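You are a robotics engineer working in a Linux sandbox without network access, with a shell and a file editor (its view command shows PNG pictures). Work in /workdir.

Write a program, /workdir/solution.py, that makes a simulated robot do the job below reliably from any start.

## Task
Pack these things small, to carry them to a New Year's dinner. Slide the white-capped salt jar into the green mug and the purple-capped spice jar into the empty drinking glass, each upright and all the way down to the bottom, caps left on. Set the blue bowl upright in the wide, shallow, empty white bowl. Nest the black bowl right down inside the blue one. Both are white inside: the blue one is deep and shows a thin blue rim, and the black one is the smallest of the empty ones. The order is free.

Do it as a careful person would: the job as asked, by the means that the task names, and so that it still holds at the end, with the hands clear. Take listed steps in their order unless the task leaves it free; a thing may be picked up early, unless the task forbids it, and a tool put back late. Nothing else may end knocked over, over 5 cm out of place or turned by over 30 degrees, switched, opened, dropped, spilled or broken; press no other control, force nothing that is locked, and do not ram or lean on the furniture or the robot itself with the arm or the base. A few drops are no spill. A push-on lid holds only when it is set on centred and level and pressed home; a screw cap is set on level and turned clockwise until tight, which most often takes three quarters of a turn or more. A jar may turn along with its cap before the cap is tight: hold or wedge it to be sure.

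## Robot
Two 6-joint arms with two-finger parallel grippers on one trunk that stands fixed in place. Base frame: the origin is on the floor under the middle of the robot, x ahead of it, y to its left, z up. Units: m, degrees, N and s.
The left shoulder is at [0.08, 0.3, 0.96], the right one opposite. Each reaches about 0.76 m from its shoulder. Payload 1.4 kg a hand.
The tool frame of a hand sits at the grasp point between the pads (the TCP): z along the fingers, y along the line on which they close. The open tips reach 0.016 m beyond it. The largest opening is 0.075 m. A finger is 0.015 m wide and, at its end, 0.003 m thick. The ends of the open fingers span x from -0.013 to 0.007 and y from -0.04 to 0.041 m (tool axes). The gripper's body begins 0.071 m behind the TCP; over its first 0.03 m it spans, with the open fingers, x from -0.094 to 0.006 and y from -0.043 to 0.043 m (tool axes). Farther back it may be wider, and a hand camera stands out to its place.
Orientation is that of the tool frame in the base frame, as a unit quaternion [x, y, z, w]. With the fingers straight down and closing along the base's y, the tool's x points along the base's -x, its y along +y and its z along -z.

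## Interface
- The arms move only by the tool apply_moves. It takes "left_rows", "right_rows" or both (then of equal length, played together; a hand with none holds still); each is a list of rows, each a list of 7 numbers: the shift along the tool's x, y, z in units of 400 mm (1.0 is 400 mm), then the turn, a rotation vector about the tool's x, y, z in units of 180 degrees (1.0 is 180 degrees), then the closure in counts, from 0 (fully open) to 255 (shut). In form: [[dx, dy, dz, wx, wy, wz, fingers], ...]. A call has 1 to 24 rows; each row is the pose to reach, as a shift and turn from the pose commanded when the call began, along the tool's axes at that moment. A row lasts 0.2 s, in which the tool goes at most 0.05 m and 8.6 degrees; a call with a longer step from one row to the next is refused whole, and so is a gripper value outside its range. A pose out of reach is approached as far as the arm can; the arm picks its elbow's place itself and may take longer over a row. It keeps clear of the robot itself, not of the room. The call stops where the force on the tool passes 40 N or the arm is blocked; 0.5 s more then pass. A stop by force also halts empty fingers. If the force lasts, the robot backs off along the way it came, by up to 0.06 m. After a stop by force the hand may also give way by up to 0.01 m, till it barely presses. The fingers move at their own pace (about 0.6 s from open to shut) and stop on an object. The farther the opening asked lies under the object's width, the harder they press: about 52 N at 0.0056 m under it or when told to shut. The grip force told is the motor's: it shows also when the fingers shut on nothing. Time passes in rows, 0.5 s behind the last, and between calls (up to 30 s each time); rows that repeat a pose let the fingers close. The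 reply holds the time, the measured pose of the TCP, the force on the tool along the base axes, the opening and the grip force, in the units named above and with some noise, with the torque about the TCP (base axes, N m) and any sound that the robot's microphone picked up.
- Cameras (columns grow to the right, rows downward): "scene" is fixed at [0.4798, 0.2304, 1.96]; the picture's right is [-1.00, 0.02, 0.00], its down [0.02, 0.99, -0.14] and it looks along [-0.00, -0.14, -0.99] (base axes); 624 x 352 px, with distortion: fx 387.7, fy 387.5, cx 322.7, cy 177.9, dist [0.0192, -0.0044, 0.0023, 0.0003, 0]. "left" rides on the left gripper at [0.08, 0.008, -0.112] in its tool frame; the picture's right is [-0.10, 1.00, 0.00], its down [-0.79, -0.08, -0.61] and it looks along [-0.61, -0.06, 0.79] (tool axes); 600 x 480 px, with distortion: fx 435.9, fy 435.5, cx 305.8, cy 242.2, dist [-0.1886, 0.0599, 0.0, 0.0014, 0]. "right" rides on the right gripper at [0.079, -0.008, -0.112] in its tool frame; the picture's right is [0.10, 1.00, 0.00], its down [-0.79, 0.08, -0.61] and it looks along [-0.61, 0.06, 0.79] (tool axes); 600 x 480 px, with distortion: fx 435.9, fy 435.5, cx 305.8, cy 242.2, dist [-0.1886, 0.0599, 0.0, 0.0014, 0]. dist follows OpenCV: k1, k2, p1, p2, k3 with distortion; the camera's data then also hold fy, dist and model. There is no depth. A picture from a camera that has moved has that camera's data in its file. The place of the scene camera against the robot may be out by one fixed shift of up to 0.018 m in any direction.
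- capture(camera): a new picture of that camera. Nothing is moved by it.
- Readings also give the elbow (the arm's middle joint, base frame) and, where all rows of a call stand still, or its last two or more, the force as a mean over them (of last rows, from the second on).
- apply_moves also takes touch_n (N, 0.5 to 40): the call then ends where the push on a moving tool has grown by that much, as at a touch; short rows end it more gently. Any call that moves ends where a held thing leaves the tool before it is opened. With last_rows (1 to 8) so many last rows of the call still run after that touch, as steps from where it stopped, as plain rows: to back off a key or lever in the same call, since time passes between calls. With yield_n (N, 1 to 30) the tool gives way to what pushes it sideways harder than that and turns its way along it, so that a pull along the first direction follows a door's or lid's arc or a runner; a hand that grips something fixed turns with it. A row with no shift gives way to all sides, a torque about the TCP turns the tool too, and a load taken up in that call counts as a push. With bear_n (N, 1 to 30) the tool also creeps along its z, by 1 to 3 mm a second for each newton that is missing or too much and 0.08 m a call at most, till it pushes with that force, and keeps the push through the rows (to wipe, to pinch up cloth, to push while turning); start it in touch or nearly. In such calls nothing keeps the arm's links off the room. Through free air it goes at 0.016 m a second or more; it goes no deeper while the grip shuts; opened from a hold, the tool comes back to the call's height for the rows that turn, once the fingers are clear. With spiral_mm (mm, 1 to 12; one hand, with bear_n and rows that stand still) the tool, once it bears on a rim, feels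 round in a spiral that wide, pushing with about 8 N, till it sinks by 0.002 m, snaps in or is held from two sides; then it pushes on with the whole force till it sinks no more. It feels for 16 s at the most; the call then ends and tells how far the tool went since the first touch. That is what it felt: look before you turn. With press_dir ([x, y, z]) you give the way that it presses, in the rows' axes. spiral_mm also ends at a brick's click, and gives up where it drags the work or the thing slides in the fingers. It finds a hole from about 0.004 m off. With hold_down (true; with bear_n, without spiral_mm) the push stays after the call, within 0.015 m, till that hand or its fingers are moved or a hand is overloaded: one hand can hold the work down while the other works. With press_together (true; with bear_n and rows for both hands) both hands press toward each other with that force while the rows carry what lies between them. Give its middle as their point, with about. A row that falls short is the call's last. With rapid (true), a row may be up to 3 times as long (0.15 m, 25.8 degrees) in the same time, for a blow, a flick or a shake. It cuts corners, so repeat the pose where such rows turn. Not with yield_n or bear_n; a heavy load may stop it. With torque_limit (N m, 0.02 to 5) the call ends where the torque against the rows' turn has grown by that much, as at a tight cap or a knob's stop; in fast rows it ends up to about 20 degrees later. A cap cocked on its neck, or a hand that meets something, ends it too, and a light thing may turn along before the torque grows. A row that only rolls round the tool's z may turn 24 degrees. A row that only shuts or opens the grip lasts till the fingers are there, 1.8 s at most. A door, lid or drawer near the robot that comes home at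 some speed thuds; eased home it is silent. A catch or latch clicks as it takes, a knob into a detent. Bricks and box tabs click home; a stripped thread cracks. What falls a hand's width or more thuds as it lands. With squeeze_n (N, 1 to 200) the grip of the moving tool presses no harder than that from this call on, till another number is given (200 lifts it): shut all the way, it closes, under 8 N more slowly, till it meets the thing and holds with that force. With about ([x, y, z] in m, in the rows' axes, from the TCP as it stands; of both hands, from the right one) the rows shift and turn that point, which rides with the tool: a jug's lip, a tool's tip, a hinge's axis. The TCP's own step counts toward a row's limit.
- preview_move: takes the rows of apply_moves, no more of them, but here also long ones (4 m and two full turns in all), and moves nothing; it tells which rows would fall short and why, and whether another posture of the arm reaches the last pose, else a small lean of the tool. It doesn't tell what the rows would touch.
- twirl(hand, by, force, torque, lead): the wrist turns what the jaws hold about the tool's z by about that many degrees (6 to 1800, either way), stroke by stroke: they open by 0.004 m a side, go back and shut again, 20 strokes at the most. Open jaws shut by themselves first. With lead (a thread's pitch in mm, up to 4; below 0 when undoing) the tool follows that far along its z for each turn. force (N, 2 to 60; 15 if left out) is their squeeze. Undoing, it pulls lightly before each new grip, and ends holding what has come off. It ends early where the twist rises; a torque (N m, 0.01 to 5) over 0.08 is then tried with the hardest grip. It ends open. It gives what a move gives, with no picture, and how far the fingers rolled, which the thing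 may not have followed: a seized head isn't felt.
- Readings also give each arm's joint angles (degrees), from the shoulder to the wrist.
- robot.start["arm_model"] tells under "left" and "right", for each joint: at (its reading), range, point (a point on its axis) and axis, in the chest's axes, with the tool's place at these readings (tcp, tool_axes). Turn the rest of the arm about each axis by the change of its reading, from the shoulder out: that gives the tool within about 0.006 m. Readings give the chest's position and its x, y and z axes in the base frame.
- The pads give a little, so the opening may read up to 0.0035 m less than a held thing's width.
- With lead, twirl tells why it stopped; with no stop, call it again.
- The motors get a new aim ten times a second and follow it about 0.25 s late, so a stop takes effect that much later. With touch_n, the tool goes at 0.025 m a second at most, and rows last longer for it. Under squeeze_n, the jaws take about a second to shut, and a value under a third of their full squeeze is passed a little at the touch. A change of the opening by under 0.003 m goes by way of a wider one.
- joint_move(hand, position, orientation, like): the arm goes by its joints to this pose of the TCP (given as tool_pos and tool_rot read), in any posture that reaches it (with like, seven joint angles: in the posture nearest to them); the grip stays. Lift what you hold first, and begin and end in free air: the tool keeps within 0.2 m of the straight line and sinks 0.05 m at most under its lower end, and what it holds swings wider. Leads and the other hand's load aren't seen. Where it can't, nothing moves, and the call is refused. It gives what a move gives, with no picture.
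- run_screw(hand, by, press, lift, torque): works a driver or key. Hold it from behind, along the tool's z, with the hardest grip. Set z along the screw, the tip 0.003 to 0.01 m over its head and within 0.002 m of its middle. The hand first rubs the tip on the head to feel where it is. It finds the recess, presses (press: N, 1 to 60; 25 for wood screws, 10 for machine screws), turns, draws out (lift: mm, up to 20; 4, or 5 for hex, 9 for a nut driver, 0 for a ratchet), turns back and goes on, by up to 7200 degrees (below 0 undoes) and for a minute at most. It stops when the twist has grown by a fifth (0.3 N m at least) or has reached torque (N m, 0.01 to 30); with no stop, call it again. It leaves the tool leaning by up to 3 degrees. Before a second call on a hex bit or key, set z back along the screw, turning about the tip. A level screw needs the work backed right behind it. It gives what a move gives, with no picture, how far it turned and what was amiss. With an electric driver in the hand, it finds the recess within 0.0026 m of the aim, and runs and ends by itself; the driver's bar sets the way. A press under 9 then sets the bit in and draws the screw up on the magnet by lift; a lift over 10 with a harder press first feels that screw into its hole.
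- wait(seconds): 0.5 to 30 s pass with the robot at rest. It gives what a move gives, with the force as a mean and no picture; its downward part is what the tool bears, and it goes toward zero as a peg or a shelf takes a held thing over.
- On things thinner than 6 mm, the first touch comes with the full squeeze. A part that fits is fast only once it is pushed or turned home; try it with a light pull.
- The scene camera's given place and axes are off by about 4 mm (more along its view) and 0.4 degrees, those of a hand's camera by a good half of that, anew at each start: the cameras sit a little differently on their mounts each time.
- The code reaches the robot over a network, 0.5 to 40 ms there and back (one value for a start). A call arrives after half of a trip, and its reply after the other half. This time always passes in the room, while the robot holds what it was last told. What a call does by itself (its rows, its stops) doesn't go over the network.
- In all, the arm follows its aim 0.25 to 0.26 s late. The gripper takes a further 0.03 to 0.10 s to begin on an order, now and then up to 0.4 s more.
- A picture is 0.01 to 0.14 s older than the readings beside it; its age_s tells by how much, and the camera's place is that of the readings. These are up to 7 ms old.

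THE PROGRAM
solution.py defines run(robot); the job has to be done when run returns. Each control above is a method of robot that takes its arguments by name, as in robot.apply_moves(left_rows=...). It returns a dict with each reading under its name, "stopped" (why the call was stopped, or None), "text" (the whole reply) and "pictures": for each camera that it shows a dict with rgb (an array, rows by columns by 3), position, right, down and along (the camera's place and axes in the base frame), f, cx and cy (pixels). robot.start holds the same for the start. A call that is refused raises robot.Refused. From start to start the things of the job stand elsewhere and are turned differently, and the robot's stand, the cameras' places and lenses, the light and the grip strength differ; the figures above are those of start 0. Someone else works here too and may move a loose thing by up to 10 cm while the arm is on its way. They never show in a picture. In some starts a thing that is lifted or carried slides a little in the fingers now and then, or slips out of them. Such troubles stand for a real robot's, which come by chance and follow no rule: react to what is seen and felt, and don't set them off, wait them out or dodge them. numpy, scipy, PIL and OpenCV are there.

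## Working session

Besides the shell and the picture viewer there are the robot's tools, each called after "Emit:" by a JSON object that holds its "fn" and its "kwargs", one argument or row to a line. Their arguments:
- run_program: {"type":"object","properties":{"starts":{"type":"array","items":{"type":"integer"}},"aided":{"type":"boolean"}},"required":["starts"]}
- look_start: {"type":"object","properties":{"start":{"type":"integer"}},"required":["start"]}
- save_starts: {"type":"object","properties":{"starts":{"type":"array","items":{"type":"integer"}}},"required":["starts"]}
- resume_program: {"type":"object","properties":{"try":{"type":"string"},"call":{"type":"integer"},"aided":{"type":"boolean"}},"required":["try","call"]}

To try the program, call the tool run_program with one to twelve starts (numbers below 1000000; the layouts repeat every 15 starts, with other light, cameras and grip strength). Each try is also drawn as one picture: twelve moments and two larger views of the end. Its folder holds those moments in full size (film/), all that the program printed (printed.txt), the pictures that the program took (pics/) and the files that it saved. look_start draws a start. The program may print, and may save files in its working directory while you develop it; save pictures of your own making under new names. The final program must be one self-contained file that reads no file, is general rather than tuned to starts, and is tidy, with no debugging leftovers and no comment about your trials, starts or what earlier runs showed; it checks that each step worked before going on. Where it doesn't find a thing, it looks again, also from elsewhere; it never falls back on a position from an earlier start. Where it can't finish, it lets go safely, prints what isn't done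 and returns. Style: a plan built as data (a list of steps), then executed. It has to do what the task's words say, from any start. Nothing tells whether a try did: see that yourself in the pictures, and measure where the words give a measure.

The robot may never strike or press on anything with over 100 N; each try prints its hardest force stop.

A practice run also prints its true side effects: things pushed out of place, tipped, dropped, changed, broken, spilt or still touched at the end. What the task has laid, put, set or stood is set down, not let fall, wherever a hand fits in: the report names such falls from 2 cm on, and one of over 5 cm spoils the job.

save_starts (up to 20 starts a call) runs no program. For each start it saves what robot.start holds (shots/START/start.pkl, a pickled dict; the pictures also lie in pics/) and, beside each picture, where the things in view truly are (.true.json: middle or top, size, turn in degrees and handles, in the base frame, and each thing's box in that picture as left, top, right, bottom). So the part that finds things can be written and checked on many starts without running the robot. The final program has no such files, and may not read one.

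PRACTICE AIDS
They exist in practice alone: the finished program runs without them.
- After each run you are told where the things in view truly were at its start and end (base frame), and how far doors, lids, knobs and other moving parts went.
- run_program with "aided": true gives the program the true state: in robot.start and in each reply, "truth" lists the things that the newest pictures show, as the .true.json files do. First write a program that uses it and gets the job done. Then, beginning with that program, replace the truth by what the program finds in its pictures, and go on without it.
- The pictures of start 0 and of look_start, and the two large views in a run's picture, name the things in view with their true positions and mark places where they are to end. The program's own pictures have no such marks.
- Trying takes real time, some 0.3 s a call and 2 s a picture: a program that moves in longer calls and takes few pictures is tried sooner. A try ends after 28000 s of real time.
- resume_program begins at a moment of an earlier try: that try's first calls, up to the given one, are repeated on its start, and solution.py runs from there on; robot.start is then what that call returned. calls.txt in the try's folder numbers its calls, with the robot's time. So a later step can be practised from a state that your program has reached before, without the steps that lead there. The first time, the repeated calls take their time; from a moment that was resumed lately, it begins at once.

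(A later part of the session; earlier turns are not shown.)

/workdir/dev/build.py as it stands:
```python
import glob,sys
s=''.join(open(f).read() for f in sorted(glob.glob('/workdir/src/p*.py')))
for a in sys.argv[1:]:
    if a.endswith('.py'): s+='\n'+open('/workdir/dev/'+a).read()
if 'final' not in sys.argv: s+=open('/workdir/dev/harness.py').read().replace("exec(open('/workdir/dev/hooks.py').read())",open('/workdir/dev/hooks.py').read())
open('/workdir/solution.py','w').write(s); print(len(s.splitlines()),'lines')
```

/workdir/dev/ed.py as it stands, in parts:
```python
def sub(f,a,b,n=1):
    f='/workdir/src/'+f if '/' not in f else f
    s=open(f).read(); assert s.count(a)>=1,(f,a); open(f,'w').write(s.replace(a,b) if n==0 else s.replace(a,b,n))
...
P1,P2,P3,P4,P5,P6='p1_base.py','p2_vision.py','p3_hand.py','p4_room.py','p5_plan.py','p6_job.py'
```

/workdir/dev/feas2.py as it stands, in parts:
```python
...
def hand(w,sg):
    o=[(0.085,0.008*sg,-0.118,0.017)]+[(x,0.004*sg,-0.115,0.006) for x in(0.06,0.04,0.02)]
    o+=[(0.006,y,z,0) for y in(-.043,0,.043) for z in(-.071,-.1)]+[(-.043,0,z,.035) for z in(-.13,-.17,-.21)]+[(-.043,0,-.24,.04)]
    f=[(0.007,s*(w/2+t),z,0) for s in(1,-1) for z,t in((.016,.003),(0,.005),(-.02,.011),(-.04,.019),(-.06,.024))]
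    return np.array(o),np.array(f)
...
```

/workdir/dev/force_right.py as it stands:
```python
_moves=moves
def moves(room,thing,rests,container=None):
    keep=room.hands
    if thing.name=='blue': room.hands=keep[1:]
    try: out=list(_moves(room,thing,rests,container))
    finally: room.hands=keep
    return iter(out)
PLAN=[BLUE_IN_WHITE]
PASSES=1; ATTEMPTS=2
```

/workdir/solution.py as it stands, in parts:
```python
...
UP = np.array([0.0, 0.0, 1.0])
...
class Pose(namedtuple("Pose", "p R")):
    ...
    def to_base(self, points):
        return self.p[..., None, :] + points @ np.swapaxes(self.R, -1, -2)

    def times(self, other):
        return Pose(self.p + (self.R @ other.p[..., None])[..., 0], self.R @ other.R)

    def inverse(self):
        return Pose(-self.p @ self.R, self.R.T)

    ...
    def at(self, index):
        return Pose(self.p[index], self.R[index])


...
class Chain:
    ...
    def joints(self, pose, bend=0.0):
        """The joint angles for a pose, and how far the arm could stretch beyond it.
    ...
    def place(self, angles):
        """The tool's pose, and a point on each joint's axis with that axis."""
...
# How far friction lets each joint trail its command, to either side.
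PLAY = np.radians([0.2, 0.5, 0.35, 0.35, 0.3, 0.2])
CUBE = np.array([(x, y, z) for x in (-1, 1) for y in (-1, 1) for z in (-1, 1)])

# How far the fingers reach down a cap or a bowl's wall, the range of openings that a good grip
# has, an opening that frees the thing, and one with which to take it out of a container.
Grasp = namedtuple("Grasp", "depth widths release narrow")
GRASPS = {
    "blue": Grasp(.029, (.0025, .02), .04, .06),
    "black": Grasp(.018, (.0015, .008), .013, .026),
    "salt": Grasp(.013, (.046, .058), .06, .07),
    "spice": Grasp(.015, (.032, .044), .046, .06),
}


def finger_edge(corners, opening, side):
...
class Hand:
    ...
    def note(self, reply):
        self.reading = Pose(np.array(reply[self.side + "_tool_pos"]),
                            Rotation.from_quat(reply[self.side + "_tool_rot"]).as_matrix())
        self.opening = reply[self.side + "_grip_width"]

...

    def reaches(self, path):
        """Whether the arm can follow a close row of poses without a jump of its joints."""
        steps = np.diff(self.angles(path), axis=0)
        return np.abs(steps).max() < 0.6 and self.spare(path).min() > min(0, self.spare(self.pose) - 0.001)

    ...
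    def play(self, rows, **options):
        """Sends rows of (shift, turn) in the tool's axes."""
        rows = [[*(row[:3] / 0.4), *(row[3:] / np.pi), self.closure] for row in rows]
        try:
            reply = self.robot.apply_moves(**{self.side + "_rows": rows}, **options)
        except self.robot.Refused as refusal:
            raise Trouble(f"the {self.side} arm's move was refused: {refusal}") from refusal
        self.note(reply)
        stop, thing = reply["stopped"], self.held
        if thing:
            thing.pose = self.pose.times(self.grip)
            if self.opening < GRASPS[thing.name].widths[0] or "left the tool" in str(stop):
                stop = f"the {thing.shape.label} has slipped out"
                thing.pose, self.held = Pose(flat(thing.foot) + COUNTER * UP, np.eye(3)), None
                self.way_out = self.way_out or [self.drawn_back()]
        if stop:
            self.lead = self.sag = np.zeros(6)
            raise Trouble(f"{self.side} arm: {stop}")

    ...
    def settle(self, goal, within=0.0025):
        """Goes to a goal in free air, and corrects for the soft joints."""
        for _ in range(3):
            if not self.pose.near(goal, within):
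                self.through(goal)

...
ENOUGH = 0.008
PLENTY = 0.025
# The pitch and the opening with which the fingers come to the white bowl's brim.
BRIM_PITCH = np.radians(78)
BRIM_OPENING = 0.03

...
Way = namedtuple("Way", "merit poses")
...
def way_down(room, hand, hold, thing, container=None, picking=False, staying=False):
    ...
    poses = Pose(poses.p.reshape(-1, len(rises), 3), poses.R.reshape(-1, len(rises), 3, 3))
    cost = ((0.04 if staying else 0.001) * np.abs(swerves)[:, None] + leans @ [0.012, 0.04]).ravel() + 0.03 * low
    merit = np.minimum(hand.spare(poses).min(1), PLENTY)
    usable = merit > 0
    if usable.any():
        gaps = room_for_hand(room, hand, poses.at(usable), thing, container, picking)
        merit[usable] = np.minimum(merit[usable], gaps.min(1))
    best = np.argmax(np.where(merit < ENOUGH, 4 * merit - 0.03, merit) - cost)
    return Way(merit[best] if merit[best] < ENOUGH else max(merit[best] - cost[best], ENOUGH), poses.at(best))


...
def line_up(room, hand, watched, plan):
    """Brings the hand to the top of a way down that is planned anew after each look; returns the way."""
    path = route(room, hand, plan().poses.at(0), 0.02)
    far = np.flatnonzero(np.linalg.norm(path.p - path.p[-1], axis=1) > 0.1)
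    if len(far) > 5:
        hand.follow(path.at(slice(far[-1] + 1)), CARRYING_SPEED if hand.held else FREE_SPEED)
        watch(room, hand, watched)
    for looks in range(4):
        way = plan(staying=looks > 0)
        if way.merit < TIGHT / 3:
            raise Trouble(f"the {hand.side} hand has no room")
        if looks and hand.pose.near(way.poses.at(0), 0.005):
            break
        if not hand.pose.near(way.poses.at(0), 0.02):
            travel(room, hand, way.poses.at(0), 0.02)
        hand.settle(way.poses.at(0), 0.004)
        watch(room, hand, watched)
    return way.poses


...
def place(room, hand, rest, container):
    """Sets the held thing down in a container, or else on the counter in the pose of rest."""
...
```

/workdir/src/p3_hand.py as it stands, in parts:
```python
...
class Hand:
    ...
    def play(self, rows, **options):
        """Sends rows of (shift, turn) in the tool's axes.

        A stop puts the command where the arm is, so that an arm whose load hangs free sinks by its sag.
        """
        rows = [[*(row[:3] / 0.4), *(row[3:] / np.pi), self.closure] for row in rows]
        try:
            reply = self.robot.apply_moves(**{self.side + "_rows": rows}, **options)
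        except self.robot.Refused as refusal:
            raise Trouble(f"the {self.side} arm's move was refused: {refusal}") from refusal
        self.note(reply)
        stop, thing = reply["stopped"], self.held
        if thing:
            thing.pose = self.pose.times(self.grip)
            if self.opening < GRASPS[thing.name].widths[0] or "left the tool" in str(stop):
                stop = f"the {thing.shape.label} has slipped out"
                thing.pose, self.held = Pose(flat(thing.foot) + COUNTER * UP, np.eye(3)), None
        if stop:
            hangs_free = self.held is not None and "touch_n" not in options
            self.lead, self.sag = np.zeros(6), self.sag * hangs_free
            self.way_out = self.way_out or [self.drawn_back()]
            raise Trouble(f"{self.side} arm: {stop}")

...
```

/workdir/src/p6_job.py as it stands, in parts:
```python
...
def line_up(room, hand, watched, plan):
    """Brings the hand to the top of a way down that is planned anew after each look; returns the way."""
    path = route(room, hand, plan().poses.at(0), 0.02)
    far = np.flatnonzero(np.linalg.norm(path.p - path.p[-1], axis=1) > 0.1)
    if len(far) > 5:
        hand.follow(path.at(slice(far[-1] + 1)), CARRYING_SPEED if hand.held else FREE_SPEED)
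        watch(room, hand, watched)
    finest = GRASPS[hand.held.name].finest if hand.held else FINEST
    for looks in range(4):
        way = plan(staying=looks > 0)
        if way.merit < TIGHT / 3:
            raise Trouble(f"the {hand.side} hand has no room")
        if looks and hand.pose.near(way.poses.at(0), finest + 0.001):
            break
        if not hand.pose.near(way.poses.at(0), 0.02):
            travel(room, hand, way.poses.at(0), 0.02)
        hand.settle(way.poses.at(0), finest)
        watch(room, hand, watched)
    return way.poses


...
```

```bash
cd /workdir && cp -r src dev/src_bak6 && cat dev/ed.py && python3 - <<'E'
exec(open('dev/ed.py').read())
sub(P3,'''# How far the fingers reach down a cap or a bowl's wall, the range of openings that a good grip
# has, an opening that frees the thing, one with which to take it out of a container, and the
# finest step to ask of the arm that carries it: under a heavy load, finer ones may stall the arm.
Grasp = namedtuple("Grasp", "depth widths release narrow finest")
FINEST = 0.004
GRASPS = {
    "blue": Grasp(.029, (.0025, .02), .04, .06, .015),
    "black": Grasp(.018, (.0015, .008), .013, .026, FINEST),
    "salt": Grasp(.013, (.046, .058), .06, .07, FINEST),
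    "spice": Grasp(.015, (.032, .044), .046, .06, FINEST),
}''','''# How far the fingers reach down a cap or a bowl's wall, the range of openings that a good grip has,
# an opening that frees the thing, one with which to take it out of a container, and its mass in kg.
Grasp = namedtuple("Grasp", "depth widths release narrow mass")
GRASPS = {
    "blue": Grasp(.029, (.0025, .02), .04, .06, .42),
    "black": Grasp(.018, (.0015, .008), .013, .026, .29),
    "salt": Grasp(.013, (.046, .058), .06, .07, .13),
    "spice": Grasp(.015, (.032, .044), .046, .06, .07),
}''')
sub(P3,'''PLAY = np.radians([0.2, 0.5, 0.35, 0.35, 0.3, 0.2])
''','''PLAY = np.radians([0.2, 0.5, 0.35, 0.35, 0.3, 0.2])
# How far each joint gives way under a kilogram at a lever of a metre.
GIVE = np.array([0.0, 0.14, 0.17, 1.2, 1.2, 1.2])
''')
sub(P3,'''    def reaches(self, path):''','''    def strain(self, poses, thing, hold):
        """How far from the hand its command must be, at the worst of some poses, to bear a thing by this hold."""
        angles = self.angles(poses)
        _, points, axes = self.chain.place(angles + self.errors[:6])
        middles = poses.times(hold.inverse()).to_base(thing.height / 2 * UP[None])
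        sag = GIVE * GRASPS[thing.name].mass * np.cross(axes, middles - points)[..., 2]
        return np.linalg.norm(self.chain.place(angles + sag)[0].p - poses.p, axis=-1).max()

    def reaches(self, path):''')
sub(P3,'''        A stop puts the command where the arm is, so that an arm whose load hangs free sinks by its sag.
''','''        A stop puts the command where the arm is, and a loaded arm then sinks below that.
''')
sub(P3,'''        self.note(reply)
        stop, thing = reply["stopped"], self.held''','''        before = self.chain.joints(self.reading)[0]
        self.note(reply)
        stop, thing = reply["stopped"], self.held''')
sub(P3,'''            hangs_free = self.held is not None and "touch_n" not in options
            self.lead, self.sag = np.zeros(6), self.sag * hangs_free
''','''            sunk = (before - self.chain.joints(self.reading)[0]) * bool(self.held)
            self.lead, self.sag = np.zeros(6), np.clip(sunk, np.minimum(self.sag, 0), np.maximum(self.sag, 0))
''')
sub(P5,'''PLENTY = 0.025
''','''PLENTY = 0.025
# A strain beyond this lessens the merit, since the arm may stall under it.
EASY_STRAIN = 0.06
''')
sub(P5,'''    return Way(merit[best] if merit[best] < ENOUGH else max(merit[best] - cost[best], ENOUGH), poses.at(best))''',
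'''    overstrain = max(hand.strain(poses.at(best), thing, hold) - EASY_STRAIN, 0)
    return Way(min(merit[best], max(merit[best] - cost[best] - overstrain, ENOUGH)), poses.at(best))''')
sub(P6,'''    finest = GRASPS[hand.held.name].finest if hand.held else FINEST
''','')
sub(P6,'finest + 0.001)','0.005)')
sub(P6,'hand.settle(way.poses.at(0), finest)','hand.settle(way.poses.at(0), 0.004)')
E
python3 dev/build.py final; diff dev/final_v1.py solution.py; python3 dev/t_gap.py 032_start155 019_start36 021_start111 022_start116 019_start35 021_start10{2,3,4,5,6,7,8} 021_start110 022_start11{2,3,4,5} 2>&1 | grep chosen
```

```text
def sub(f,a,b,n=1):
    f='/workdir/src/'+f if '/' not in f else f
    s=open(f).read(); assert s.count(a)>=1,(f,a); open(f,'w').write(s.replace(a,b) if n==0 else s.replace(a,b,n))
def between(f,a,b,new):
    f='/workdir/src/'+f if '/' not in f else f
    s=open(f).read(); i=s.index(a); j=s.index(b,i) if b else len(s); open(f,'w').write(s[:i]+new+s[j:])
P1,P2,P3,P4,P5,P6='p1_base.py','p2_vision.py','p3_hand.py','p4_room.py','p5_plan.py','p6_job.py'
2006 lines
856a857,858
> # How far each joint gives way under a kilogram at a lever of a metre.
> GIVE = np.array([0.0, 0.14, 0.17, 1.2, 1.2, 1.2])
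859,861c861,863
< # How far the fingers reach down a cap or a bowl's wall, the range of openings that a good grip
< # has, an opening that frees the thing, and one with which to take it out of a container.
< Grasp = namedtuple("Grasp", "depth widths release narrow")
---
> # How far the fingers reach down a cap or a bowl's wall, the range of openings that a good grip has,
> # an opening that frees the thing, one with which to take it out of a container, and its mass in kg.
> Grasp = namedtuple("Grasp", "depth widths release narrow mass")
863,866c865,868
<     "blue": Grasp(.029, (.0025, .02), .04, .06),
<     "black": Grasp(.018, (.0015, .008), .013, .026),
<     "salt": Grasp(.013, (.046, .058), .06, .07),
<     "spice": Grasp(.015, (.032, .044), .046, .06),
---
>     "blue": Grasp(.029, (.0025, .02), .04, .06, .42),
>     "black": Grasp(.018, (.0015, .008), .013, .026, .29),
>     "salt": Grasp(.013, (.046, .058), .06, .07, .13),
>     "spice": Grasp(.015, (.032, .044), .046, .06, .07),
953a956,963
>     def strain(self, poses, thing, hold):
>         """How far from the hand its command must be, at the worst of some poses, to bear a thing by this hold."""
>         angles = self.angles(poses)
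>         _, points, axes = self.chain.place(angles + self.errors[:6])
>         middles = poses.times(hold.inverse()).to_base(thing.height / 2 * UP[None])
>         sag = GIVE * GRASPS[thing.name].mass * np.cross(axes, middles - points)[..., 2]
>         return np.linalg.norm(self.chain.place(angles + sag)[0].p - poses.p, axis=-1).max()
> 
1002c1012,1015
<         """Sends rows of (shift, turn) in the tool's axes."""
---
>         """Sends rows of (shift, turn) in the tool's axes.
> 
>         A stop puts the command where the arm is, and a loaded arm then sinks below that.
>         """
1007a1021
>         before = self.chain.joints(self.reading)[0]
1015d1028
<                 self.way_out = self.way_out or [self.drawn_back()]
1017c1030,1032
<             self.lead = self.sag = np.zeros(6)
---
>             sunk = (before - self.chain.joints(self.reading)[0]) * bool(self.held)
>             self.lead, self.sag = np.zeros(6), np.clip(sunk, np.minimum(self.sag, 0), np.maximum(self.sag, 0))
>             self.way_out = self.way_out or [self.drawn_back()]
1457a1473,1474
> # A strain beyond this lessens the merit, since the arm may stall under it.
> EASY_STRAIN = 0.06
1557c1574,1575
<     return Way(merit[best] if merit[best] < ENOUGH else max(merit[best] - cost[best], ENOUGH), poses.at(best))
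---
>     overstrain = max(hand.strain(poses.at(best), thing, hold) - EASY_STRAIN, 0)
>     return Way(min(merit[best], max(merit[best] - cost[best] - overstrain, ENOUGH)), poses.at(best))
1813c1831
<     hand.way_out = [way.at(2), way.at(1)]
---
>     hand.way_out = [way.at(2), way.at(1)] + [way.at(0)] * bool(container)
1847a1866,1867
>     if gaps_at(room, hand, hand.pose) < 0:
>         hand.through(hand.drawn_back())
032_start155 blue[ 0.49 -0.14] white[0.52 0.15] chosen l[3]
019_start36 blue[ 0.51 -0.16] white[0.5  0.19] chosen r[2]
021_start111 blue[ 0.51 -0.16] white[0.49 0.19] chosen r[5]
022_start116 blue[ 0.52 -0.09] white[0.49 0.19] chosen r[5]
019_start35 blue[ 0.49 -0.13] white[0.52 0.16] chosen l[3]
021_start102 blue[ 0.5  -0.32] white[ 0.51 -0.06] chosen r[0]
021_start103 blue[ 0.5  -0.23] white[0.54 0.06] chosen r[0]
021_start104 blue[ 0.54 -0.24] white[0.58 0.01] chosen r[0]
021_start105 blue[ 0.5  -0.17] white[0.49 0.08] chosen r[0]
021_start106 blue[ 0.5  -0.07] white[0.51 0.17] chosen l[0]
021_start107 blue[ 0.52 -0.37] white[ 0.49 -0.1 ] chosen r[0]
021_start108 blue[ 0.48 -0.29] white[0.52 0.06] chosen r[0]
021_start110 blue[ 0.49 -0.14] white[0.53 0.16] chosen l[3]
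022_start112 blue[ 0.45 -0.13] white[0.47 0.16] chosen l[1]
022_start113 blue[ 0.48 -0.19] white[0.52 0.05] chosen r[0]
022_start114 blue[ 0.53 -0.42] white[ 0.53 -0.05] chosen r[0]
022_start115 blue[ 0.5  -0.38] white[ 0.5  -0.07] chosen r[0]
```

```bash
cd /workdir && python3 dev/build.py force_right.py
```

```text
2138 lines
```

Emit:
{"fn": "run_program", "kwargs": {
  "starts": [155,35,110],
  "aided": true
}}

```text
start 155: the program ran to its end; ended at 261 s after 181 calls; force stops 0; side effects: none; picture: runs/033_start155/film.png
truly, at the start (base frame, m): coarse salt jar middle [0.665, -0.09, 0.954], turned -90.0 degrees; mug middle [0.745, 0.132, 0.961], turned 98.0 degrees; garlic powder jar middle [0.706, 0.238, 0.957], turned -74.0 degrees; tumbler middle [0.643, 0.428, 0.96], turned 0.0 degrees; noodle bowl middle [0.496, -0.132, 0.956], turned 122.0 degrees; pasta bowl middle [0.53, 0.16, 0.936], turned -90.0 degrees; cereal bowl middle [0.493, 0.378, 0.948], turned -6.0 degrees; oven mode dial middle [0.367, -0.53, 0.812], turned to 0.0 degrees (shut 0.0, open 270.0); teaspoon middle [0.545, -0.541, 0.921], turned -90.0 degrees; top drawer middle [0.628, -0.149, 0.784], slid to 0.0 (shut 0.0, open 0.475); pan cupboard door middle [0.429, 0.341, 0.513], turned to 0.0 degrees (shut 0.0, open 108.0); garlic powder cap middle [0.706, 0.238, 0.995], turned -74.0 degrees; rear left burner knob middle [0.719, -0.393, 0.925], turned to 0.0 degrees (shut 0.0, open 150.0); rice glass middle [0.54, -0.65, 0.96], turned -90.0 degrees; coarse salt cap middle [0.665, -0.09, 0.989], turned -90.0 degrees; second drawer middle [0.628, -0.149, 0.639], slid to 0.0 (shut 0.0, open 0.475)
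truly, at the end (base frame, m): coarse salt jar middle [0.665, -0.09, 0.954], turned -90.0 degrees; mug middle [0.745, 0.132, 0.961], turned 98.0 degrees; garlic powder jar middle [0.706, 0.238, 0.957], turned -74.0 degrees; tumbler middle [0.643, 0.428, 0.96], turned 0.0 degrees; noodle bowl middle [0.518, 0.146, 0.963], turned 147.0 degrees; pasta bowl middle [0.529, 0.159, 0.936], turned -90.0 degrees; cereal bowl middle [0.493, 0.378, 0.948], turned -6.0 degrees; oven mode dial middle [0.367, -0.53, 0.812], turned to 0.0 degrees (shut 0.0, open 270.0); teaspoon middle [0.545, -0.541, 0.921], turned -90.0 degrees; rice glass middle [0.54, -0.65, 0.96], turned -90.0 degrees
truly, parts that move: oven mode dial turns from 0 (shut) to 270 (open) degrees: 0 at the start, 0 to 0 on the way, 0 at the end; top drawer slides from 0 (shut) to 475 (open) mm: 0 at the start, 0 to 0 on the way, 0 at the end; pan cupboard door turns from 0 (shut) to 108 (open) degrees: 0 at the start, 0 to 0 on the way, 0 at the end; rear left burner knob turns from 0 (shut) to 150 (open) degrees: 0 at the start, 0 to 0 on the way, 0 at the end; second drawer slides from 0 (shut) to 475 (open) mm: 0 at the start, 0 to 0 on the way, 0 at the end; pepper mill crank turns from 0 (shut) to 360 (open) degrees: 0 at the start, 0 to 0 on the way, 0 at the end; front left burner knob turns from 0 (shut) to 150 (open) degrees: 0 at the start, 0 to 0 on the way, 0 at the end
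right arm: stopped in row 3 (right hand): the arm was blocked; the commanded pose is now the measured one
right arm: stopped in row 6 (right hand): the arm was blocked; the commanded pose is now the measured one
right arm: stopped in row 6 (right hand): the arm was blocked; the commanded pose is now the measured one
right arm: stopped in row 3 (right hand): the arm was blocked; the commanded pose is now the measured one
right arm: stopped in row 3 (right hand): the arm was blocked; the commanded pose is now the measured one

start 35: the program ran to its end; ended at 160 s after 104 calls; force stops 0; side effects: none; picture: runs/033_start35/film.png
truly, at the start (base frame, m): coarse salt jar middle [0.665, -0.09, 0.954], turned -90.0 degrees; mug middle [0.745, 0.132, 0.961], turned 98.0 degrees; tumbler middle [0.643, 0.428, 0.96], turned 0.0 degrees; noodle bowl middle [0.496, -0.132, 0.956], turned 122.0 degrees; pasta bowl middle [0.53, 0.16, 0.936], turned -90.0 degrees; cereal bowl middle [0.493, 0.378, 0.948], turned -6.0 degrees; oven mode dial middle [0.367, -0.53, 0.812], turned to 0.0 degrees (shut 0.0, open 270.0); teaspoon middle [0.545, -0.541, 0.921], turned -90.0 degrees; top drawer middle [0.628, -0.149, 0.784], slid to 0.0 (shut 0.0, open 0.475); pan cupboard door middle [0.429, 0.341, 0.513], turned to 0.0 degrees (shut 0.0, open 108.0); garlic powder cap middle [0.706, 0.238, 0.995], turned -74.0 degrees; rice glass middle [0.54, -0.65, 0.96], turned -90.0 degrees; rear left burner knob middle [0.719, -0.393, 0.925], turned to 0.0 degrees (shut 0.0, open 150.0); coarse salt cap middle [0.665, -0.09, 0.989], turned -90.0 degrees; second drawer middle [0.628, -0.149, 0.639], slid to 0.0 (shut 0.0, open 0.475); black pepper jar middle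 [0.725, -0.165, 0.957], turned -70.0 degrees
truly, at the end (base frame, m): coarse salt jar middle [0.665, -0.09, 0.954], turned -90.0 degrees; mug middle [0.745, 0.132, 0.961], turned 98.0 degrees; garlic powder jar middle [0.706, 0.238, 0.957], turned -74.0 degrees; tumbler middle [0.643, 0.428, 0.96], turned 0.0 degrees; noodle bowl middle [0.541, 0.172, 0.963], turned 143.0 degrees; pasta bowl middle [0.53, 0.16, 0.936], turned -90.0 degrees; cereal bowl middle [0.493, 0.378, 0.948], turned -6.0 degrees; oven mode dial middle [0.367, -0.53, 0.812], turned to 0.0 degrees (shut 0.0, open 270.0); teaspoon middle [0.545, -0.541, 0.921], turned -90.0 degrees; rice glass middle [0.54, -0.65, 0.96], turned -90.0 degrees
truly, parts that move: oven mode dial turns from 0 (shut) to 270 (open) degrees: 0 at the start, 0 to 0 on the way, 0 at the end; top drawer slides from 0 (shut) to 475 (open) mm: 0 at the start, 0 to 0 on the way, 0 at the end; pan cupboard door turns from 0 (shut) to 108 (open) degrees: 0 at the start, 0 to 0 on the way, 0 at the end; rear left burner knob turns from 0 (shut) to 150 (open) degrees: 0 at the start, 0 to 0 on the way, 0 at the end; second drawer slides from 0 (shut) to 475 (open) mm: 0 at the start, 0 to 0 on the way, 0 at the end; pepper mill crank turns from 0 (shut) to 360 (open) degrees: 0 at the start, 0 to 0 on the way, 0 at the end; front left burner knob turns from 0 (shut) to 150 (open) degrees: 0 at the start, 0 to 0 on the way, 0 at the end
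right arm: stopped in row 4 (right hand): the arm was blocked; the commanded pose is now the measured one
right arm: stopped in row 6 (right hand): the arm was blocked; the commanded pose is now the measured one

start 110: the program ran to its end; ended at 149 s after 103 calls; force stops 0; side effects: none; picture: runs/033_start110/film.png
truly, at the start (base frame, m): coarse salt jar middle [0.665, -0.09, 0.954], turned -90.0 degrees; mug middle [0.745, 0.132, 0.961], turned 98.0 degrees; garlic powder jar middle [0.706, 0.238, 0.957], turned -74.0 degrees; tumbler middle [0.643, 0.428, 0.96], turned 0.0 degrees; noodle bowl middle [0.496, -0.132, 0.956], turned 122.0 degrees; pasta bowl middle [0.53, 0.16, 0.936], turned -90.0 degrees; cereal bowl middle [0.493, 0.378, 0.948], turned -6.0 degrees; oven mode dial middle [0.367, -0.53, 0.812], turned to 0.0 degrees (shut 0.0, open 270.0); teaspoon middle [0.545, -0.541, 0.921], turned -90.0 degrees; top drawer middle [0.628, -0.149, 0.784], slid to 0.0 (shut 0.0, open 0.475); pan cupboard door middle [0.429, 0.341, 0.513], turned to 0.0 degrees (shut 0.0, open 108.0); garlic powder cap middle [0.706, 0.238, 0.995], turned -74.0 degrees; coarse salt cap middle [0.665, -0.09, 0.989], turned -90.0 degrees; second drawer middle [0.628, -0.149, 0.639], slid to 0.0 (shut 0.0, open 0.475); black pepper jar middle [0.725, -0.165, 0.957], turned -70.0 degrees
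truly, at the end (base frame, m): coarse salt jar middle [0.665, -0.09, 0.954], turned -90.0 degrees; mug middle [0.745, 0.132, 0.961], turned 98.0 degrees; garlic powder jar middle [0.706, 0.238, 0.957], turned -74.0 degrees; tumbler middle [0.643, 0.428, 0.96], turned 0.0 degrees; noodle bowl middle [0.538, 0.16, 0.963], turned 143.0 degrees; pasta bowl middle [0.53, 0.16, 0.936], turned -90.0 degrees; cereal bowl middle [0.493, 0.378, 0.948], turned -6.0 degrees; oven mode dial middle [0.367, -0.53, 0.812], turned to 0.0 degrees (shut 0.0, open 270.0); teaspoon middle [0.545, -0.541, 0.921], turned -90.0 degrees; rice glass middle [0.54, -0.65, 0.96], turned -90.0 degrees
truly, parts that move: oven mode dial turns from 0 (shut) to 270 (open) degrees: 0 at the start, 0 to 0 on the way, 0 at the end; top drawer slides from 0 (shut) to 475 (open) mm: 0 at the start, 0 to 0 on the way, 0 at the end; pan cupboard door turns from 0 (shut) to 108 (open) degrees: 0 at the start, 0 to 0 on the way, 0 at the end; second drawer slides from 0 (shut) to 475 (open) mm: 0 at the start, 0 to 0 on the way, 0 at the end; rear left burner knob turns from 0 (shut) to 150 (open) degrees: 0 at the start, 0 to 0 on the way, 0 at the end; pepper mill crank turns from 0 (shut) to 360 (open) degrees: 0 at the start, 0 to 0 on the way, 0 at the end; front left burner knob turns from 0 (shut) to 150 (open) degrees: 0 at the start, 0 to 0 on the way, 0 at the end
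right arm: stopped in row 3 (right hand): the arm was blocked; the commanded pose is now the measured one
```

```bash
cd /workdir && python3 dev/build.py
```

```text
2128 lines
```

Emit:
{"fn": "run_program", "kwargs": {
  "starts": [170,171,172,176,185,186]
}}

```text
start 170: the program ran to its end; ended at 439 s after 304 calls; force stops 0; side effects: none; picture: runs/034_start170/film.png
truly, at the start (base frame, m): coarse salt jar middle [0.665, -0.09, 0.954], turned -90.0 degrees; mug middle [0.745, 0.132, 0.961], turned 98.0 degrees; garlic powder jar middle [0.706, 0.238, 0.957], turned -74.0 degrees; tumbler middle [0.643, 0.428, 0.96], turned 0.0 degrees; noodle bowl middle [0.496, -0.132, 0.956], turned 122.0 degrees; pasta bowl middle [0.53, 0.16, 0.936], turned -90.0 degrees; cereal bowl middle [0.493, 0.378, 0.948], turned -6.0 degrees; oven mode dial middle [0.367, -0.53, 0.812], turned to 0.0 degrees (shut 0.0, open 270.0); teaspoon middle [0.545, -0.541, 0.921], turned -90.0 degrees; top drawer middle [0.628, -0.149, 0.784], slid to 0.0 (shut 0.0, open 0.475); pan cupboard door middle [0.429, 0.341, 0.513], turned to 0.0 degrees (shut 0.0, open 108.0); garlic powder cap middle [0.706, 0.238, 0.995], turned -74.0 degrees; rear left burner knob middle [0.719, -0.393, 0.925], turned to 0.0 degrees (shut 0.0, open 150.0); coarse salt cap middle [0.665, -0.09, 0.989], turned -90.0 degrees; second drawer middle [0.628, -0.149, 0.639], slid to 0.0 (shut 0.0, open 0.475); black pepper jar middle [0.725, -0.165, 0.957], turned -70.0 degrees
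truly, at the end (base frame, m): coarse salt jar middle [0.75, 0.116, 0.961], turned -90.0 degrees; mug middle [0.743, 0.132, 0.961], turned 100.0 degrees; garlic powder jar middle [0.643, 0.431, 0.969], turned -64.0 degrees; tumbler middle [0.643, 0.429, 0.96], turned -1.0 degrees; noodle bowl middle [0.526, 0.162, 0.963], turned 147.0 degrees; pasta bowl middle [0.53, 0.16, 0.936], turned -90.0 degrees; cereal bowl middle [0.527, 0.161, 0.973], turned -27.0 degrees; oven mode dial middle [0.367, -0.53, 0.812], turned to 0.0 degrees (shut 0.0, open 270.0); teaspoon middle [0.545, -0.541, 0.921], turned -90.0 degrees; rice glass middle [0.54, -0.65, 0.96], turned -90.0 degrees; garlic powder cap middle [0.643, 0.431, 1.007], turned -64.0 degrees
truly, parts that move: oven mode dial turns from 0 (shut) to 270 (open) degrees: 0 at the start, 0 to 0 on the way, 0 at the end; top drawer slides from 0 (shut) to 475 (open) mm: 0 at the start, 0 to 0 on the way, 0 at the end; pan cupboard door turns from 0 (shut) to 108 (open) degrees: 0 at the start, 0 to 0 on the way, 0 at the end; rear left burner knob turns from 0 (shut) to 150 (open) degrees: 0 at the start, 0 to 0 on the way, 0 at the end; second drawer slides from 0 (shut) to 475 (open) mm: 0 at the start, 0 to 0 on the way, 0 at the end; pepper mill crank turns from 0 (shut) to 360 (open) degrees: 0 at the start, 0 to 0 on the way, 0 at the end; kitchen scale tare button slides from 0 (shut) to 2 (open) mm: -0 at the start, -0 to -0 on the way, -0 at the end; front left burner knob turns from 0 (shut) to 150 (open) degrees: 0 at the start, 0 to 0 on the way, 0 at the end

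start 171: the program ran to its end; ended at 348 s after 255 calls; force stops 0; side effects: none; picture: runs/034_start171/film.png
truly, at the start (base frame, m): coarse salt jar middle [0.665, -0.09, 0.954], turned -90.0 degrees; mug middle [0.724, 0.025, 0.961], turned 7.0 degrees; garlic powder jar middle [0.708, 0.246, 0.957], turned -89.0 degrees; tumbler middle [0.635, 0.395, 0.96], turned -104.0 degrees; noodle bowl middle [0.505, -0.159, 0.956], turned 80.0 degrees; pasta bowl middle [0.491, 0.187, 0.936], turned 92.0 degrees; cereal bowl middle [0.469, 0.425, 0.948], turned 70.0 degrees; teaspoon middle [0.545, -0.541, 0.921], turned -90.0 degrees; top drawer middle [0.628, -0.149, 0.784], slid to 0.0 (shut 0.0, open 0.475); pan cupboard door middle [0.429, 0.341, 0.513], turned to 0.0 degrees (shut 0.0, open 108.0); garlic powder cap middle [0.708, 0.246, 0.995], turned -89.0 degrees; rear left burner knob middle [0.719, -0.393, 0.925], turned to 0.0 degrees (shut 0.0, open 150.0); coarse salt cap middle [0.665, -0.09, 0.989], turned -90.0 degrees; second drawer middle [0.628, -0.149, 0.639], slid to 0.0 (shut 0.0, open 0.475); black pepper jar middle [0.725, -0.165, 0.957], turned -70.0 degrees
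truly, at the end (base frame, m): coarse salt jar middle [0.705, 0.024, 0.961], turned -68.0 degrees; mug middle [0.724, 0.025, 0.961], turned 7.0 degrees; garlic powder jar middle [0.636, 0.398, 0.969], turned -30.0 degrees; tumbler middle [0.635, 0.395, 0.96], turned -104.0 degrees; noodle bowl middle [0.488, 0.183, 0.963], turned 120.0 degrees; pasta bowl middle [0.491, 0.187, 0.936], turned 92.0 degrees; cereal bowl middle [0.49, 0.182, 0.972], turned 39.0 degrees; oven mode dial middle [0.367, -0.53, 0.812], turned to 0.0 degrees (shut 0.0, open 270.0); teaspoon middle [0.545, -0.541, 0.921], turned -90.0 degrees; rice glass middle [0.54, -0.65, 0.96], turned -90.0 degrees
truly, parts that move: top drawer slides from 0 (shut) to 475 (open) mm: 0 at the start, 0 to 0 on the way, 0 at the end; pan cupboard door turns from 0 (shut) to 108 (open) degrees: 0 at the start, 0 to 0 on the way, 0 at the end; rear left burner knob turns from 0 (shut) to 150 (open) degrees: 0 at the start, 0 to 0 on the way, 0 at the end; second drawer slides from 0 (shut) to 475 (open) mm: 0 at the start, 0 to 0 on the way, 0 at the end; oven mode dial turns from 0 (shut) to 270 (open) degrees: 0 at the start, 0 to 0 on the way, 0 at the end; pepper mill crank turns from 0 (shut) to 360 (open) degrees: 0 at the start, 0 to 0 on the way, 0 at the end; kitchen scale tare button slides from 0 (shut) to 2 (open) mm: -0 at the start, -0 to -0 on the way, -0 at the end; front left burner knob turns from 0 (shut) to 150 (open) degrees: 0 at the start, 0 to 0 on the way, 0 at the end

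start 172: the program ran to its end; ended at 468 s after 342 calls; force stops 0; side effects: none; picture: runs/034_start172/film.png
truly, at the start (base frame, m): coarse salt jar middle [0.615, -0.09, 0.954], turned -90.0 degrees; mug middle [0.687, 0.036, 0.961], turned 136.0 degrees; garlic powder jar middle [0.657, 0.209, 0.957], turned -126.0 degrees; tumbler middle [0.6, 0.41, 0.96], turned -90.0 degrees; noodle bowl middle [0.458, -0.129, 0.956], turned -173.0 degrees; pasta bowl middle [0.48, 0.16, 0.936], turned -90.0 degrees; cereal bowl middle [0.453, 0.467, 0.948], turned 173.0 degrees; oven mode dial middle [0.317, -0.53, 0.812], turned to 0.0 degrees (shut 0.0, open 270.0); teaspoon middle [0.495, -0.541, 0.921], turned -90.0 degrees; rice glass middle [0.49, -0.65, 0.96], turned -90.0 degrees; top drawer middle [0.578, -0.149, 0.784], slid to 0.0 (shut 0.0, open 0.475); rear left burner knob middle [0.669, -0.393, 0.925], turned to 0.0 degrees (shut 0.0, open 150.0); pan cupboard door middle [0.379, 0.341, 0.513], turned to 0.0 degrees (shut 0.0, open 108.0); front left burner knob middle [0.669, -0.493, 0.925], turned to 0.0 degrees (shut 0.0, open 150.0); garlic powder cap middle [0.657, 0.209, 0.995], turned -126.0 degrees; second drawer middle [0.578, -0.149, 0.639], slid to 0.0 (shut 0.0, open 0.475)
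truly, at the end (base frame, m): coarse salt jar middle [0.704, 0.028, 0.961], turned -84.0 degrees; mug middle [0.687, 0.035, 0.961], turned 135.0 degrees; garlic powder jar middle [0.603, 0.412, 0.969], turned -103.0 degrees; tumbler middle [0.6, 0.41, 0.96], turned -90.0 degrees; noodle bowl middle [0.48, 0.158, 0.963], turned -146.0 degrees; pasta bowl middle [0.48, 0.158, 0.936], turned -90.0 degrees; cereal bowl middle [0.479, 0.159, 0.973], turned 106.0 degrees; oven mode dial middle [0.317, -0.53, 0.812], turned to 0.0 degrees (shut 0.0, open 270.0); teaspoon middle [0.495, -0.541, 0.921], turned -90.0 degrees; rice glass middle [0.49, -0.65, 0.96], turned -90.0 degrees; garlic powder cap middle [0.603, 0.412, 1.007], turned -103.0 degrees
truly, parts that move: oven mode dial turns from 0 (shut) to 270 (open) degrees: 0 at the start, 0 to 0 on the way, 0 at the end; top drawer slides from 0 (shut) to 475 (open) mm: 0 at the start, 0 to 0 on the way, 0 at the end; rear left burner knob turns from 0 (shut) to 150 (open) degrees: 0 at the start, 0 to 0 on the way, 0 at the end; pan cupboard door turns from 0 (shut) to 108 (open) degrees: 0 at the start, 0 to 0 on the way, 0 at the end; front left burner knob turns from 0 (shut) to 150 (open) degrees: 0 at the start, 0 to 0 on the way, 0 at the end; second drawer slides from 0 (shut) to 475 (open) mm: 0 at the start, 0 to 0 on the way, 0 at the end; pepper mill crank turns from 0 (shut) to 360 (open) degrees: 0 at the start, 0 to 0 on the way, 0 at the end; kitchen scale tare button slides from 0 (shut) to 2 (open) mm: -0 at the start, -0 to -0 on the way, -0 at the end
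left arm: the spice jar has slipped out
left arm: the black bowl has slipped out

start 176: the program ran to its end; ended at 834 s after 532 calls; force stops 0; side effects: cereal bowl broken; cereal bowl was dropped, not set down; picture: runs/034_start176/film.png
truly, at the start (base frame, m): coarse salt jar middle [0.665, -0.09, 0.954], turned -90.0 degrees; mug middle [0.749, 0.073, 0.961], turned -11.0 degrees; garlic powder jar middle [0.708, 0.196, 0.957], turned 11.0 degrees; tumbler middle [0.642, 0.41, 0.96], turned -70.0 degrees; noodle bowl middle [0.523, -0.084, 0.956], turned -95.0 degrees; pasta bowl middle [0.488, 0.196, 0.936], turned 87.0 degrees; cereal bowl middle [0.479, 0.479, 0.948], turned -67.0 degrees; oven mode dial middle [0.367, -0.53, 0.812], turned to 0.0 degrees (shut 0.0, open 270.0); teaspoon middle [0.545, -0.541, 0.921], turned -90.0 degrees; top drawer middle [0.628, -0.149, 0.784], slid to 0.0 (shut 0.0, open 0.475); pan cupboard door middle [0.429, 0.341, 0.513], turned to 0.0 degrees (shut 0.0, open 108.0); rice glass middle [0.54, -0.65, 0.96], turned -90.0 degrees; rear left burner knob middle [0.719, -0.393, 0.925], turned to 0.0 degrees (shut 0.0, open 150.0); coarse salt cap middle [0.665, -0.09, 0.989], turned -90.0 degrees; second drawer middle [0.628, -0.149, 0.639], slid to 0.0 (shut 0.0, open 0.475); black pepper jar middle [0.725, -0.165, 0.957], turned -70.0 degrees
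truly, at the end (base frame, m): coarse salt jar middle [0.733, 0.073, 0.961], turned -52.0 degrees; mug middle [0.748, 0.073, 0.961], turned -10.0 degrees; garlic powder jar middle [0.641, 0.408, 0.969], turned 61.0 degrees; tumbler middle [0.642, 0.41, 0.96], turned -70.0 degrees; noodle bowl middle [0.489, 0.196, 0.963], turned -94.0 degrees; pasta bowl middle [0.488, 0.195, 0.936], turned 87.0 degrees; cereal bowl middle [7.923, -55.904, -59.976], turned -83.0 degrees; oven mode dial middle [0.367, -0.53, 0.812], turned to 0.0 degrees (shut 0.0, open 270.0); teaspoon middle [0.545, -0.541, 0.921], turned -90.0 degrees; rice glass middle [0.54, -0.65, 0.96], turned -90.0 degrees
truly, parts that move: oven mode dial turns from 0 (shut) to 270 (open) degrees: 0 at the start, 0 to 0 on the way, 0 at the end; top drawer slides from 0 (shut) to 475 (open) mm: 0 at the start, 0 to 0 on the way, 0 at the end; pan cupboard door turns from 0 (shut) to 108 (open) degrees: 0 at the start, 0 to 0 on the way, 0 at the end; rear left burner knob turns from 0 (shut) to 150 (open) degrees: 0 at the start, 0 to 0 on the way, 0 at the end; second drawer slides from 0 (shut) to 475 (open) mm: 0 at the start, 0 to 0 on the way, 0 at the end; pepper mill crank turns from 0 (shut) to 360 (open) degrees: 0 at the start, 0 to 0 on the way, 0 at the end; kitchen scale tare button slides from 0 (shut) to 2 (open) mm: -0 at the start, -0 to -0 on the way, -0 at the end; front left burner knob turns from 0 (shut) to 150 (open) degrees: 0 at the start, 0 to 0 on the way, 0 at the end
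left arm: the spice jar has slipped out
left arm: the black bowl has slipped out
left arm: the black bowl has slipped out
Not done: the black bowl isn't seen in the blue bowl.

start 185: the program ran to its end; ended at 478 s after 319 calls; force stops 0; side effects: none; picture: runs/034_start185/film.png
truly, at the start (base frame, m): coarse salt jar middle [0.665, -0.09, 0.954], turned -90.0 degrees; mug middle [0.745, 0.132, 0.961], turned 98.0 degrees; garlic powder jar middle [0.706, 0.238, 0.957], turned -74.0 degrees; tumbler middle [0.643, 0.428, 0.96], turned 0.0 degrees; noodle bowl middle [0.496, -0.132, 0.956], turned 122.0 degrees; pasta bowl middle [0.53, 0.16, 0.936], turned -90.0 degrees; cereal bowl middle [0.493, 0.378, 0.948], turned -6.0 degrees; top drawer middle [0.628, -0.149, 0.784], slid to 0.0 (shut 0.0, open 0.475); pan cupboard door middle [0.429, 0.341, 0.513], turned to 0.0 degrees (shut 0.0, open 108.0); garlic powder cap middle [0.706, 0.238, 0.995], turned -74.0 degrees; rear left burner knob middle [0.719, -0.393, 0.925], turned to 0.0 degrees (shut 0.0, open 150.0); coarse salt cap middle [0.665, -0.09, 0.989], turned -90.0 degrees; second drawer middle [0.628, -0.149, 0.639], slid to 0.0 (shut 0.0, open 0.475); black pepper jar middle [0.725, -0.165, 0.957], turned -70.0 degrees
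truly, at the end (base frame, m): coarse salt jar middle [0.75, 0.119, 0.961], turned -109.0 degrees; mug middle [0.744, 0.133, 0.961], turned 98.0 degrees; garlic powder jar middle [0.645, 0.432, 0.969], turned -65.0 degrees; tumbler middle [0.643, 0.429, 0.96], turned -2.0 degrees; noodle bowl middle [0.515, 0.168, 0.963], turned 177.0 degrees; pasta bowl middle [0.53, 0.16, 0.936], turned -89.0 degrees; cereal bowl middle [0.516, 0.168, 0.972], turned -2.0 degrees; teaspoon middle [0.545, -0.541, 0.921], turned -90.0 degrees; rice glass middle [0.54, -0.65, 0.96], turned -90.0 degrees; garlic powder cap middle [0.645, 0.432, 1.007], turned -65.0 degrees
truly, parts that move: top drawer slides from 0 (shut) to 475 (open) mm: 0 at the start, 0 to 0 on the way, 0 at the end; pan cupboard door turns from 0 (shut) to 108 (open) degrees: 0 at the start, 0 to 0 on the way, 0 at the end; rear left burner knob turns from 0 (shut) to 150 (open) degrees: 0 at the start, 0 to 0 on the way, 0 at the end; second drawer slides from 0 (shut) to 475 (open) mm: 0 at the start, 0 to 0 on the way, 0 at the end; oven mode dial turns from 0 (shut) to 270 (open) degrees: 0 at the start, 0 to 0 on the way, 0 at the end; pepper mill crank turns from 0 (shut) to 360 (open) degrees: 0 at the start, 0 to 0 on the way, 0 at the end; kitchen scale tare button slides from 0 (shut) to 2 (open) mm: -0 at the start, -0 to -0 on the way, -0 at the end; front left burner knob turns from 0 (shut) to 150 (open) degrees: 0 at the start, 0 to 0 on the way, 0 at the end
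the black bowl has moved

start 186: the program ran to its end; ended at 349 s after 258 calls; force stops 0; side effects: none; picture: runs/034_start186/film.png
truly, at the start (base frame, m): coarse salt jar middle [0.665, -0.09, 0.954], turned -90.0 degrees; mug middle [0.724, 0.025, 0.961], turned 7.0 degrees; garlic powder jar middle [0.708, 0.246, 0.957], turned -89.0 degrees; tumbler middle [0.635, 0.395, 0.96], turned -104.0 degrees; noodle bowl middle [0.505, -0.159, 0.956], turned 80.0 degrees; pasta bowl middle [0.491, 0.187, 0.936], turned 92.0 degrees; cereal bowl middle [0.469, 0.425, 0.948], turned 70.0 degrees; oven mode dial middle [0.367, -0.53, 0.812], turned to 0.0 degrees (shut 0.0, open 270.0); teaspoon middle [0.545, -0.541, 0.921], turned -90.0 degrees; top drawer middle [0.628, -0.149, 0.784], slid to 0.0 (shut 0.0, open 0.475); pan cupboard door middle [0.429, 0.341, 0.513], turned to 0.0 degrees (shut 0.0, open 108.0); garlic powder cap middle [0.708, 0.246, 0.995], turned -89.0 degrees; rear left burner knob middle [0.719, -0.393, 0.925], turned to 0.0 degrees (shut 0.0, open 150.0); coarse salt cap middle [0.665, -0.09, 0.989], turned -90.0 degrees; second drawer middle [0.628, -0.149, 0.639], slid to 0.0 (shut 0.0, open 0.475); black pepper jar middle [0.725, -0.165, 0.957], turned -70.0 degrees
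truly, at the end (base frame, m): coarse salt jar middle [0.707, 0.024, 0.961], turned -65.0 degrees; mug middle [0.724, 0.025, 0.961], turned 6.0 degrees; garlic powder jar middle [0.639, 0.396, 0.969], turned -30.0 degrees; tumbler middle [0.635, 0.395, 0.96], turned -104.0 degrees; noodle bowl middle [0.494, 0.186, 0.963], turned 127.0 degrees; pasta bowl middle [0.491, 0.187, 0.936], turned 92.0 degrees; cereal bowl middle [0.496, 0.186, 0.973], turned 41.0 degrees; oven mode dial middle [0.367, -0.53, 0.812], turned to 0.0 degrees (shut 0.0, open 270.0); teaspoon middle [0.545, -0.541, 0.921], turned -90.0 degrees; rice glass middle [0.54, -0.65, 0.96], turned -90.0 degrees
truly, parts that move: oven mode dial turns from 0 (shut) to 270 (open) degrees: 0 at the start, 0 to 0 on the way, 0 at the end; top drawer slides from 0 (shut) to 475 (open) mm: 0 at the start, 0 to 0 on the way, 0 at the end; pan cupboard door turns from 0 (shut) to 108 (open) degrees: 0 at the start, 0 to 0 on the way, 0 at the end; rear left burner knob turns from 0 (shut) to 150 (open) degrees: 0 at the start, 0 to 0 on the way, 0 at the end; second drawer slides from 0 (shut) to 475 (open) mm: 0 at the start, 0 to 0 on the way, 0 at the end; pepper mill crank turns from 0 (shut) to 360 (open) degrees: 0 at the start, 0 to 0 on the way, 0 at the end; kitchen scale tare button slides from 0 (shut) to 2 (open) mm: -0 at the start, -0 to -0 on the way, -0 at the end; front left burner knob turns from 0 (shut) to 150 (open) degrees: 0 at the start, 0 to 0 on the way, 0 at the end
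```

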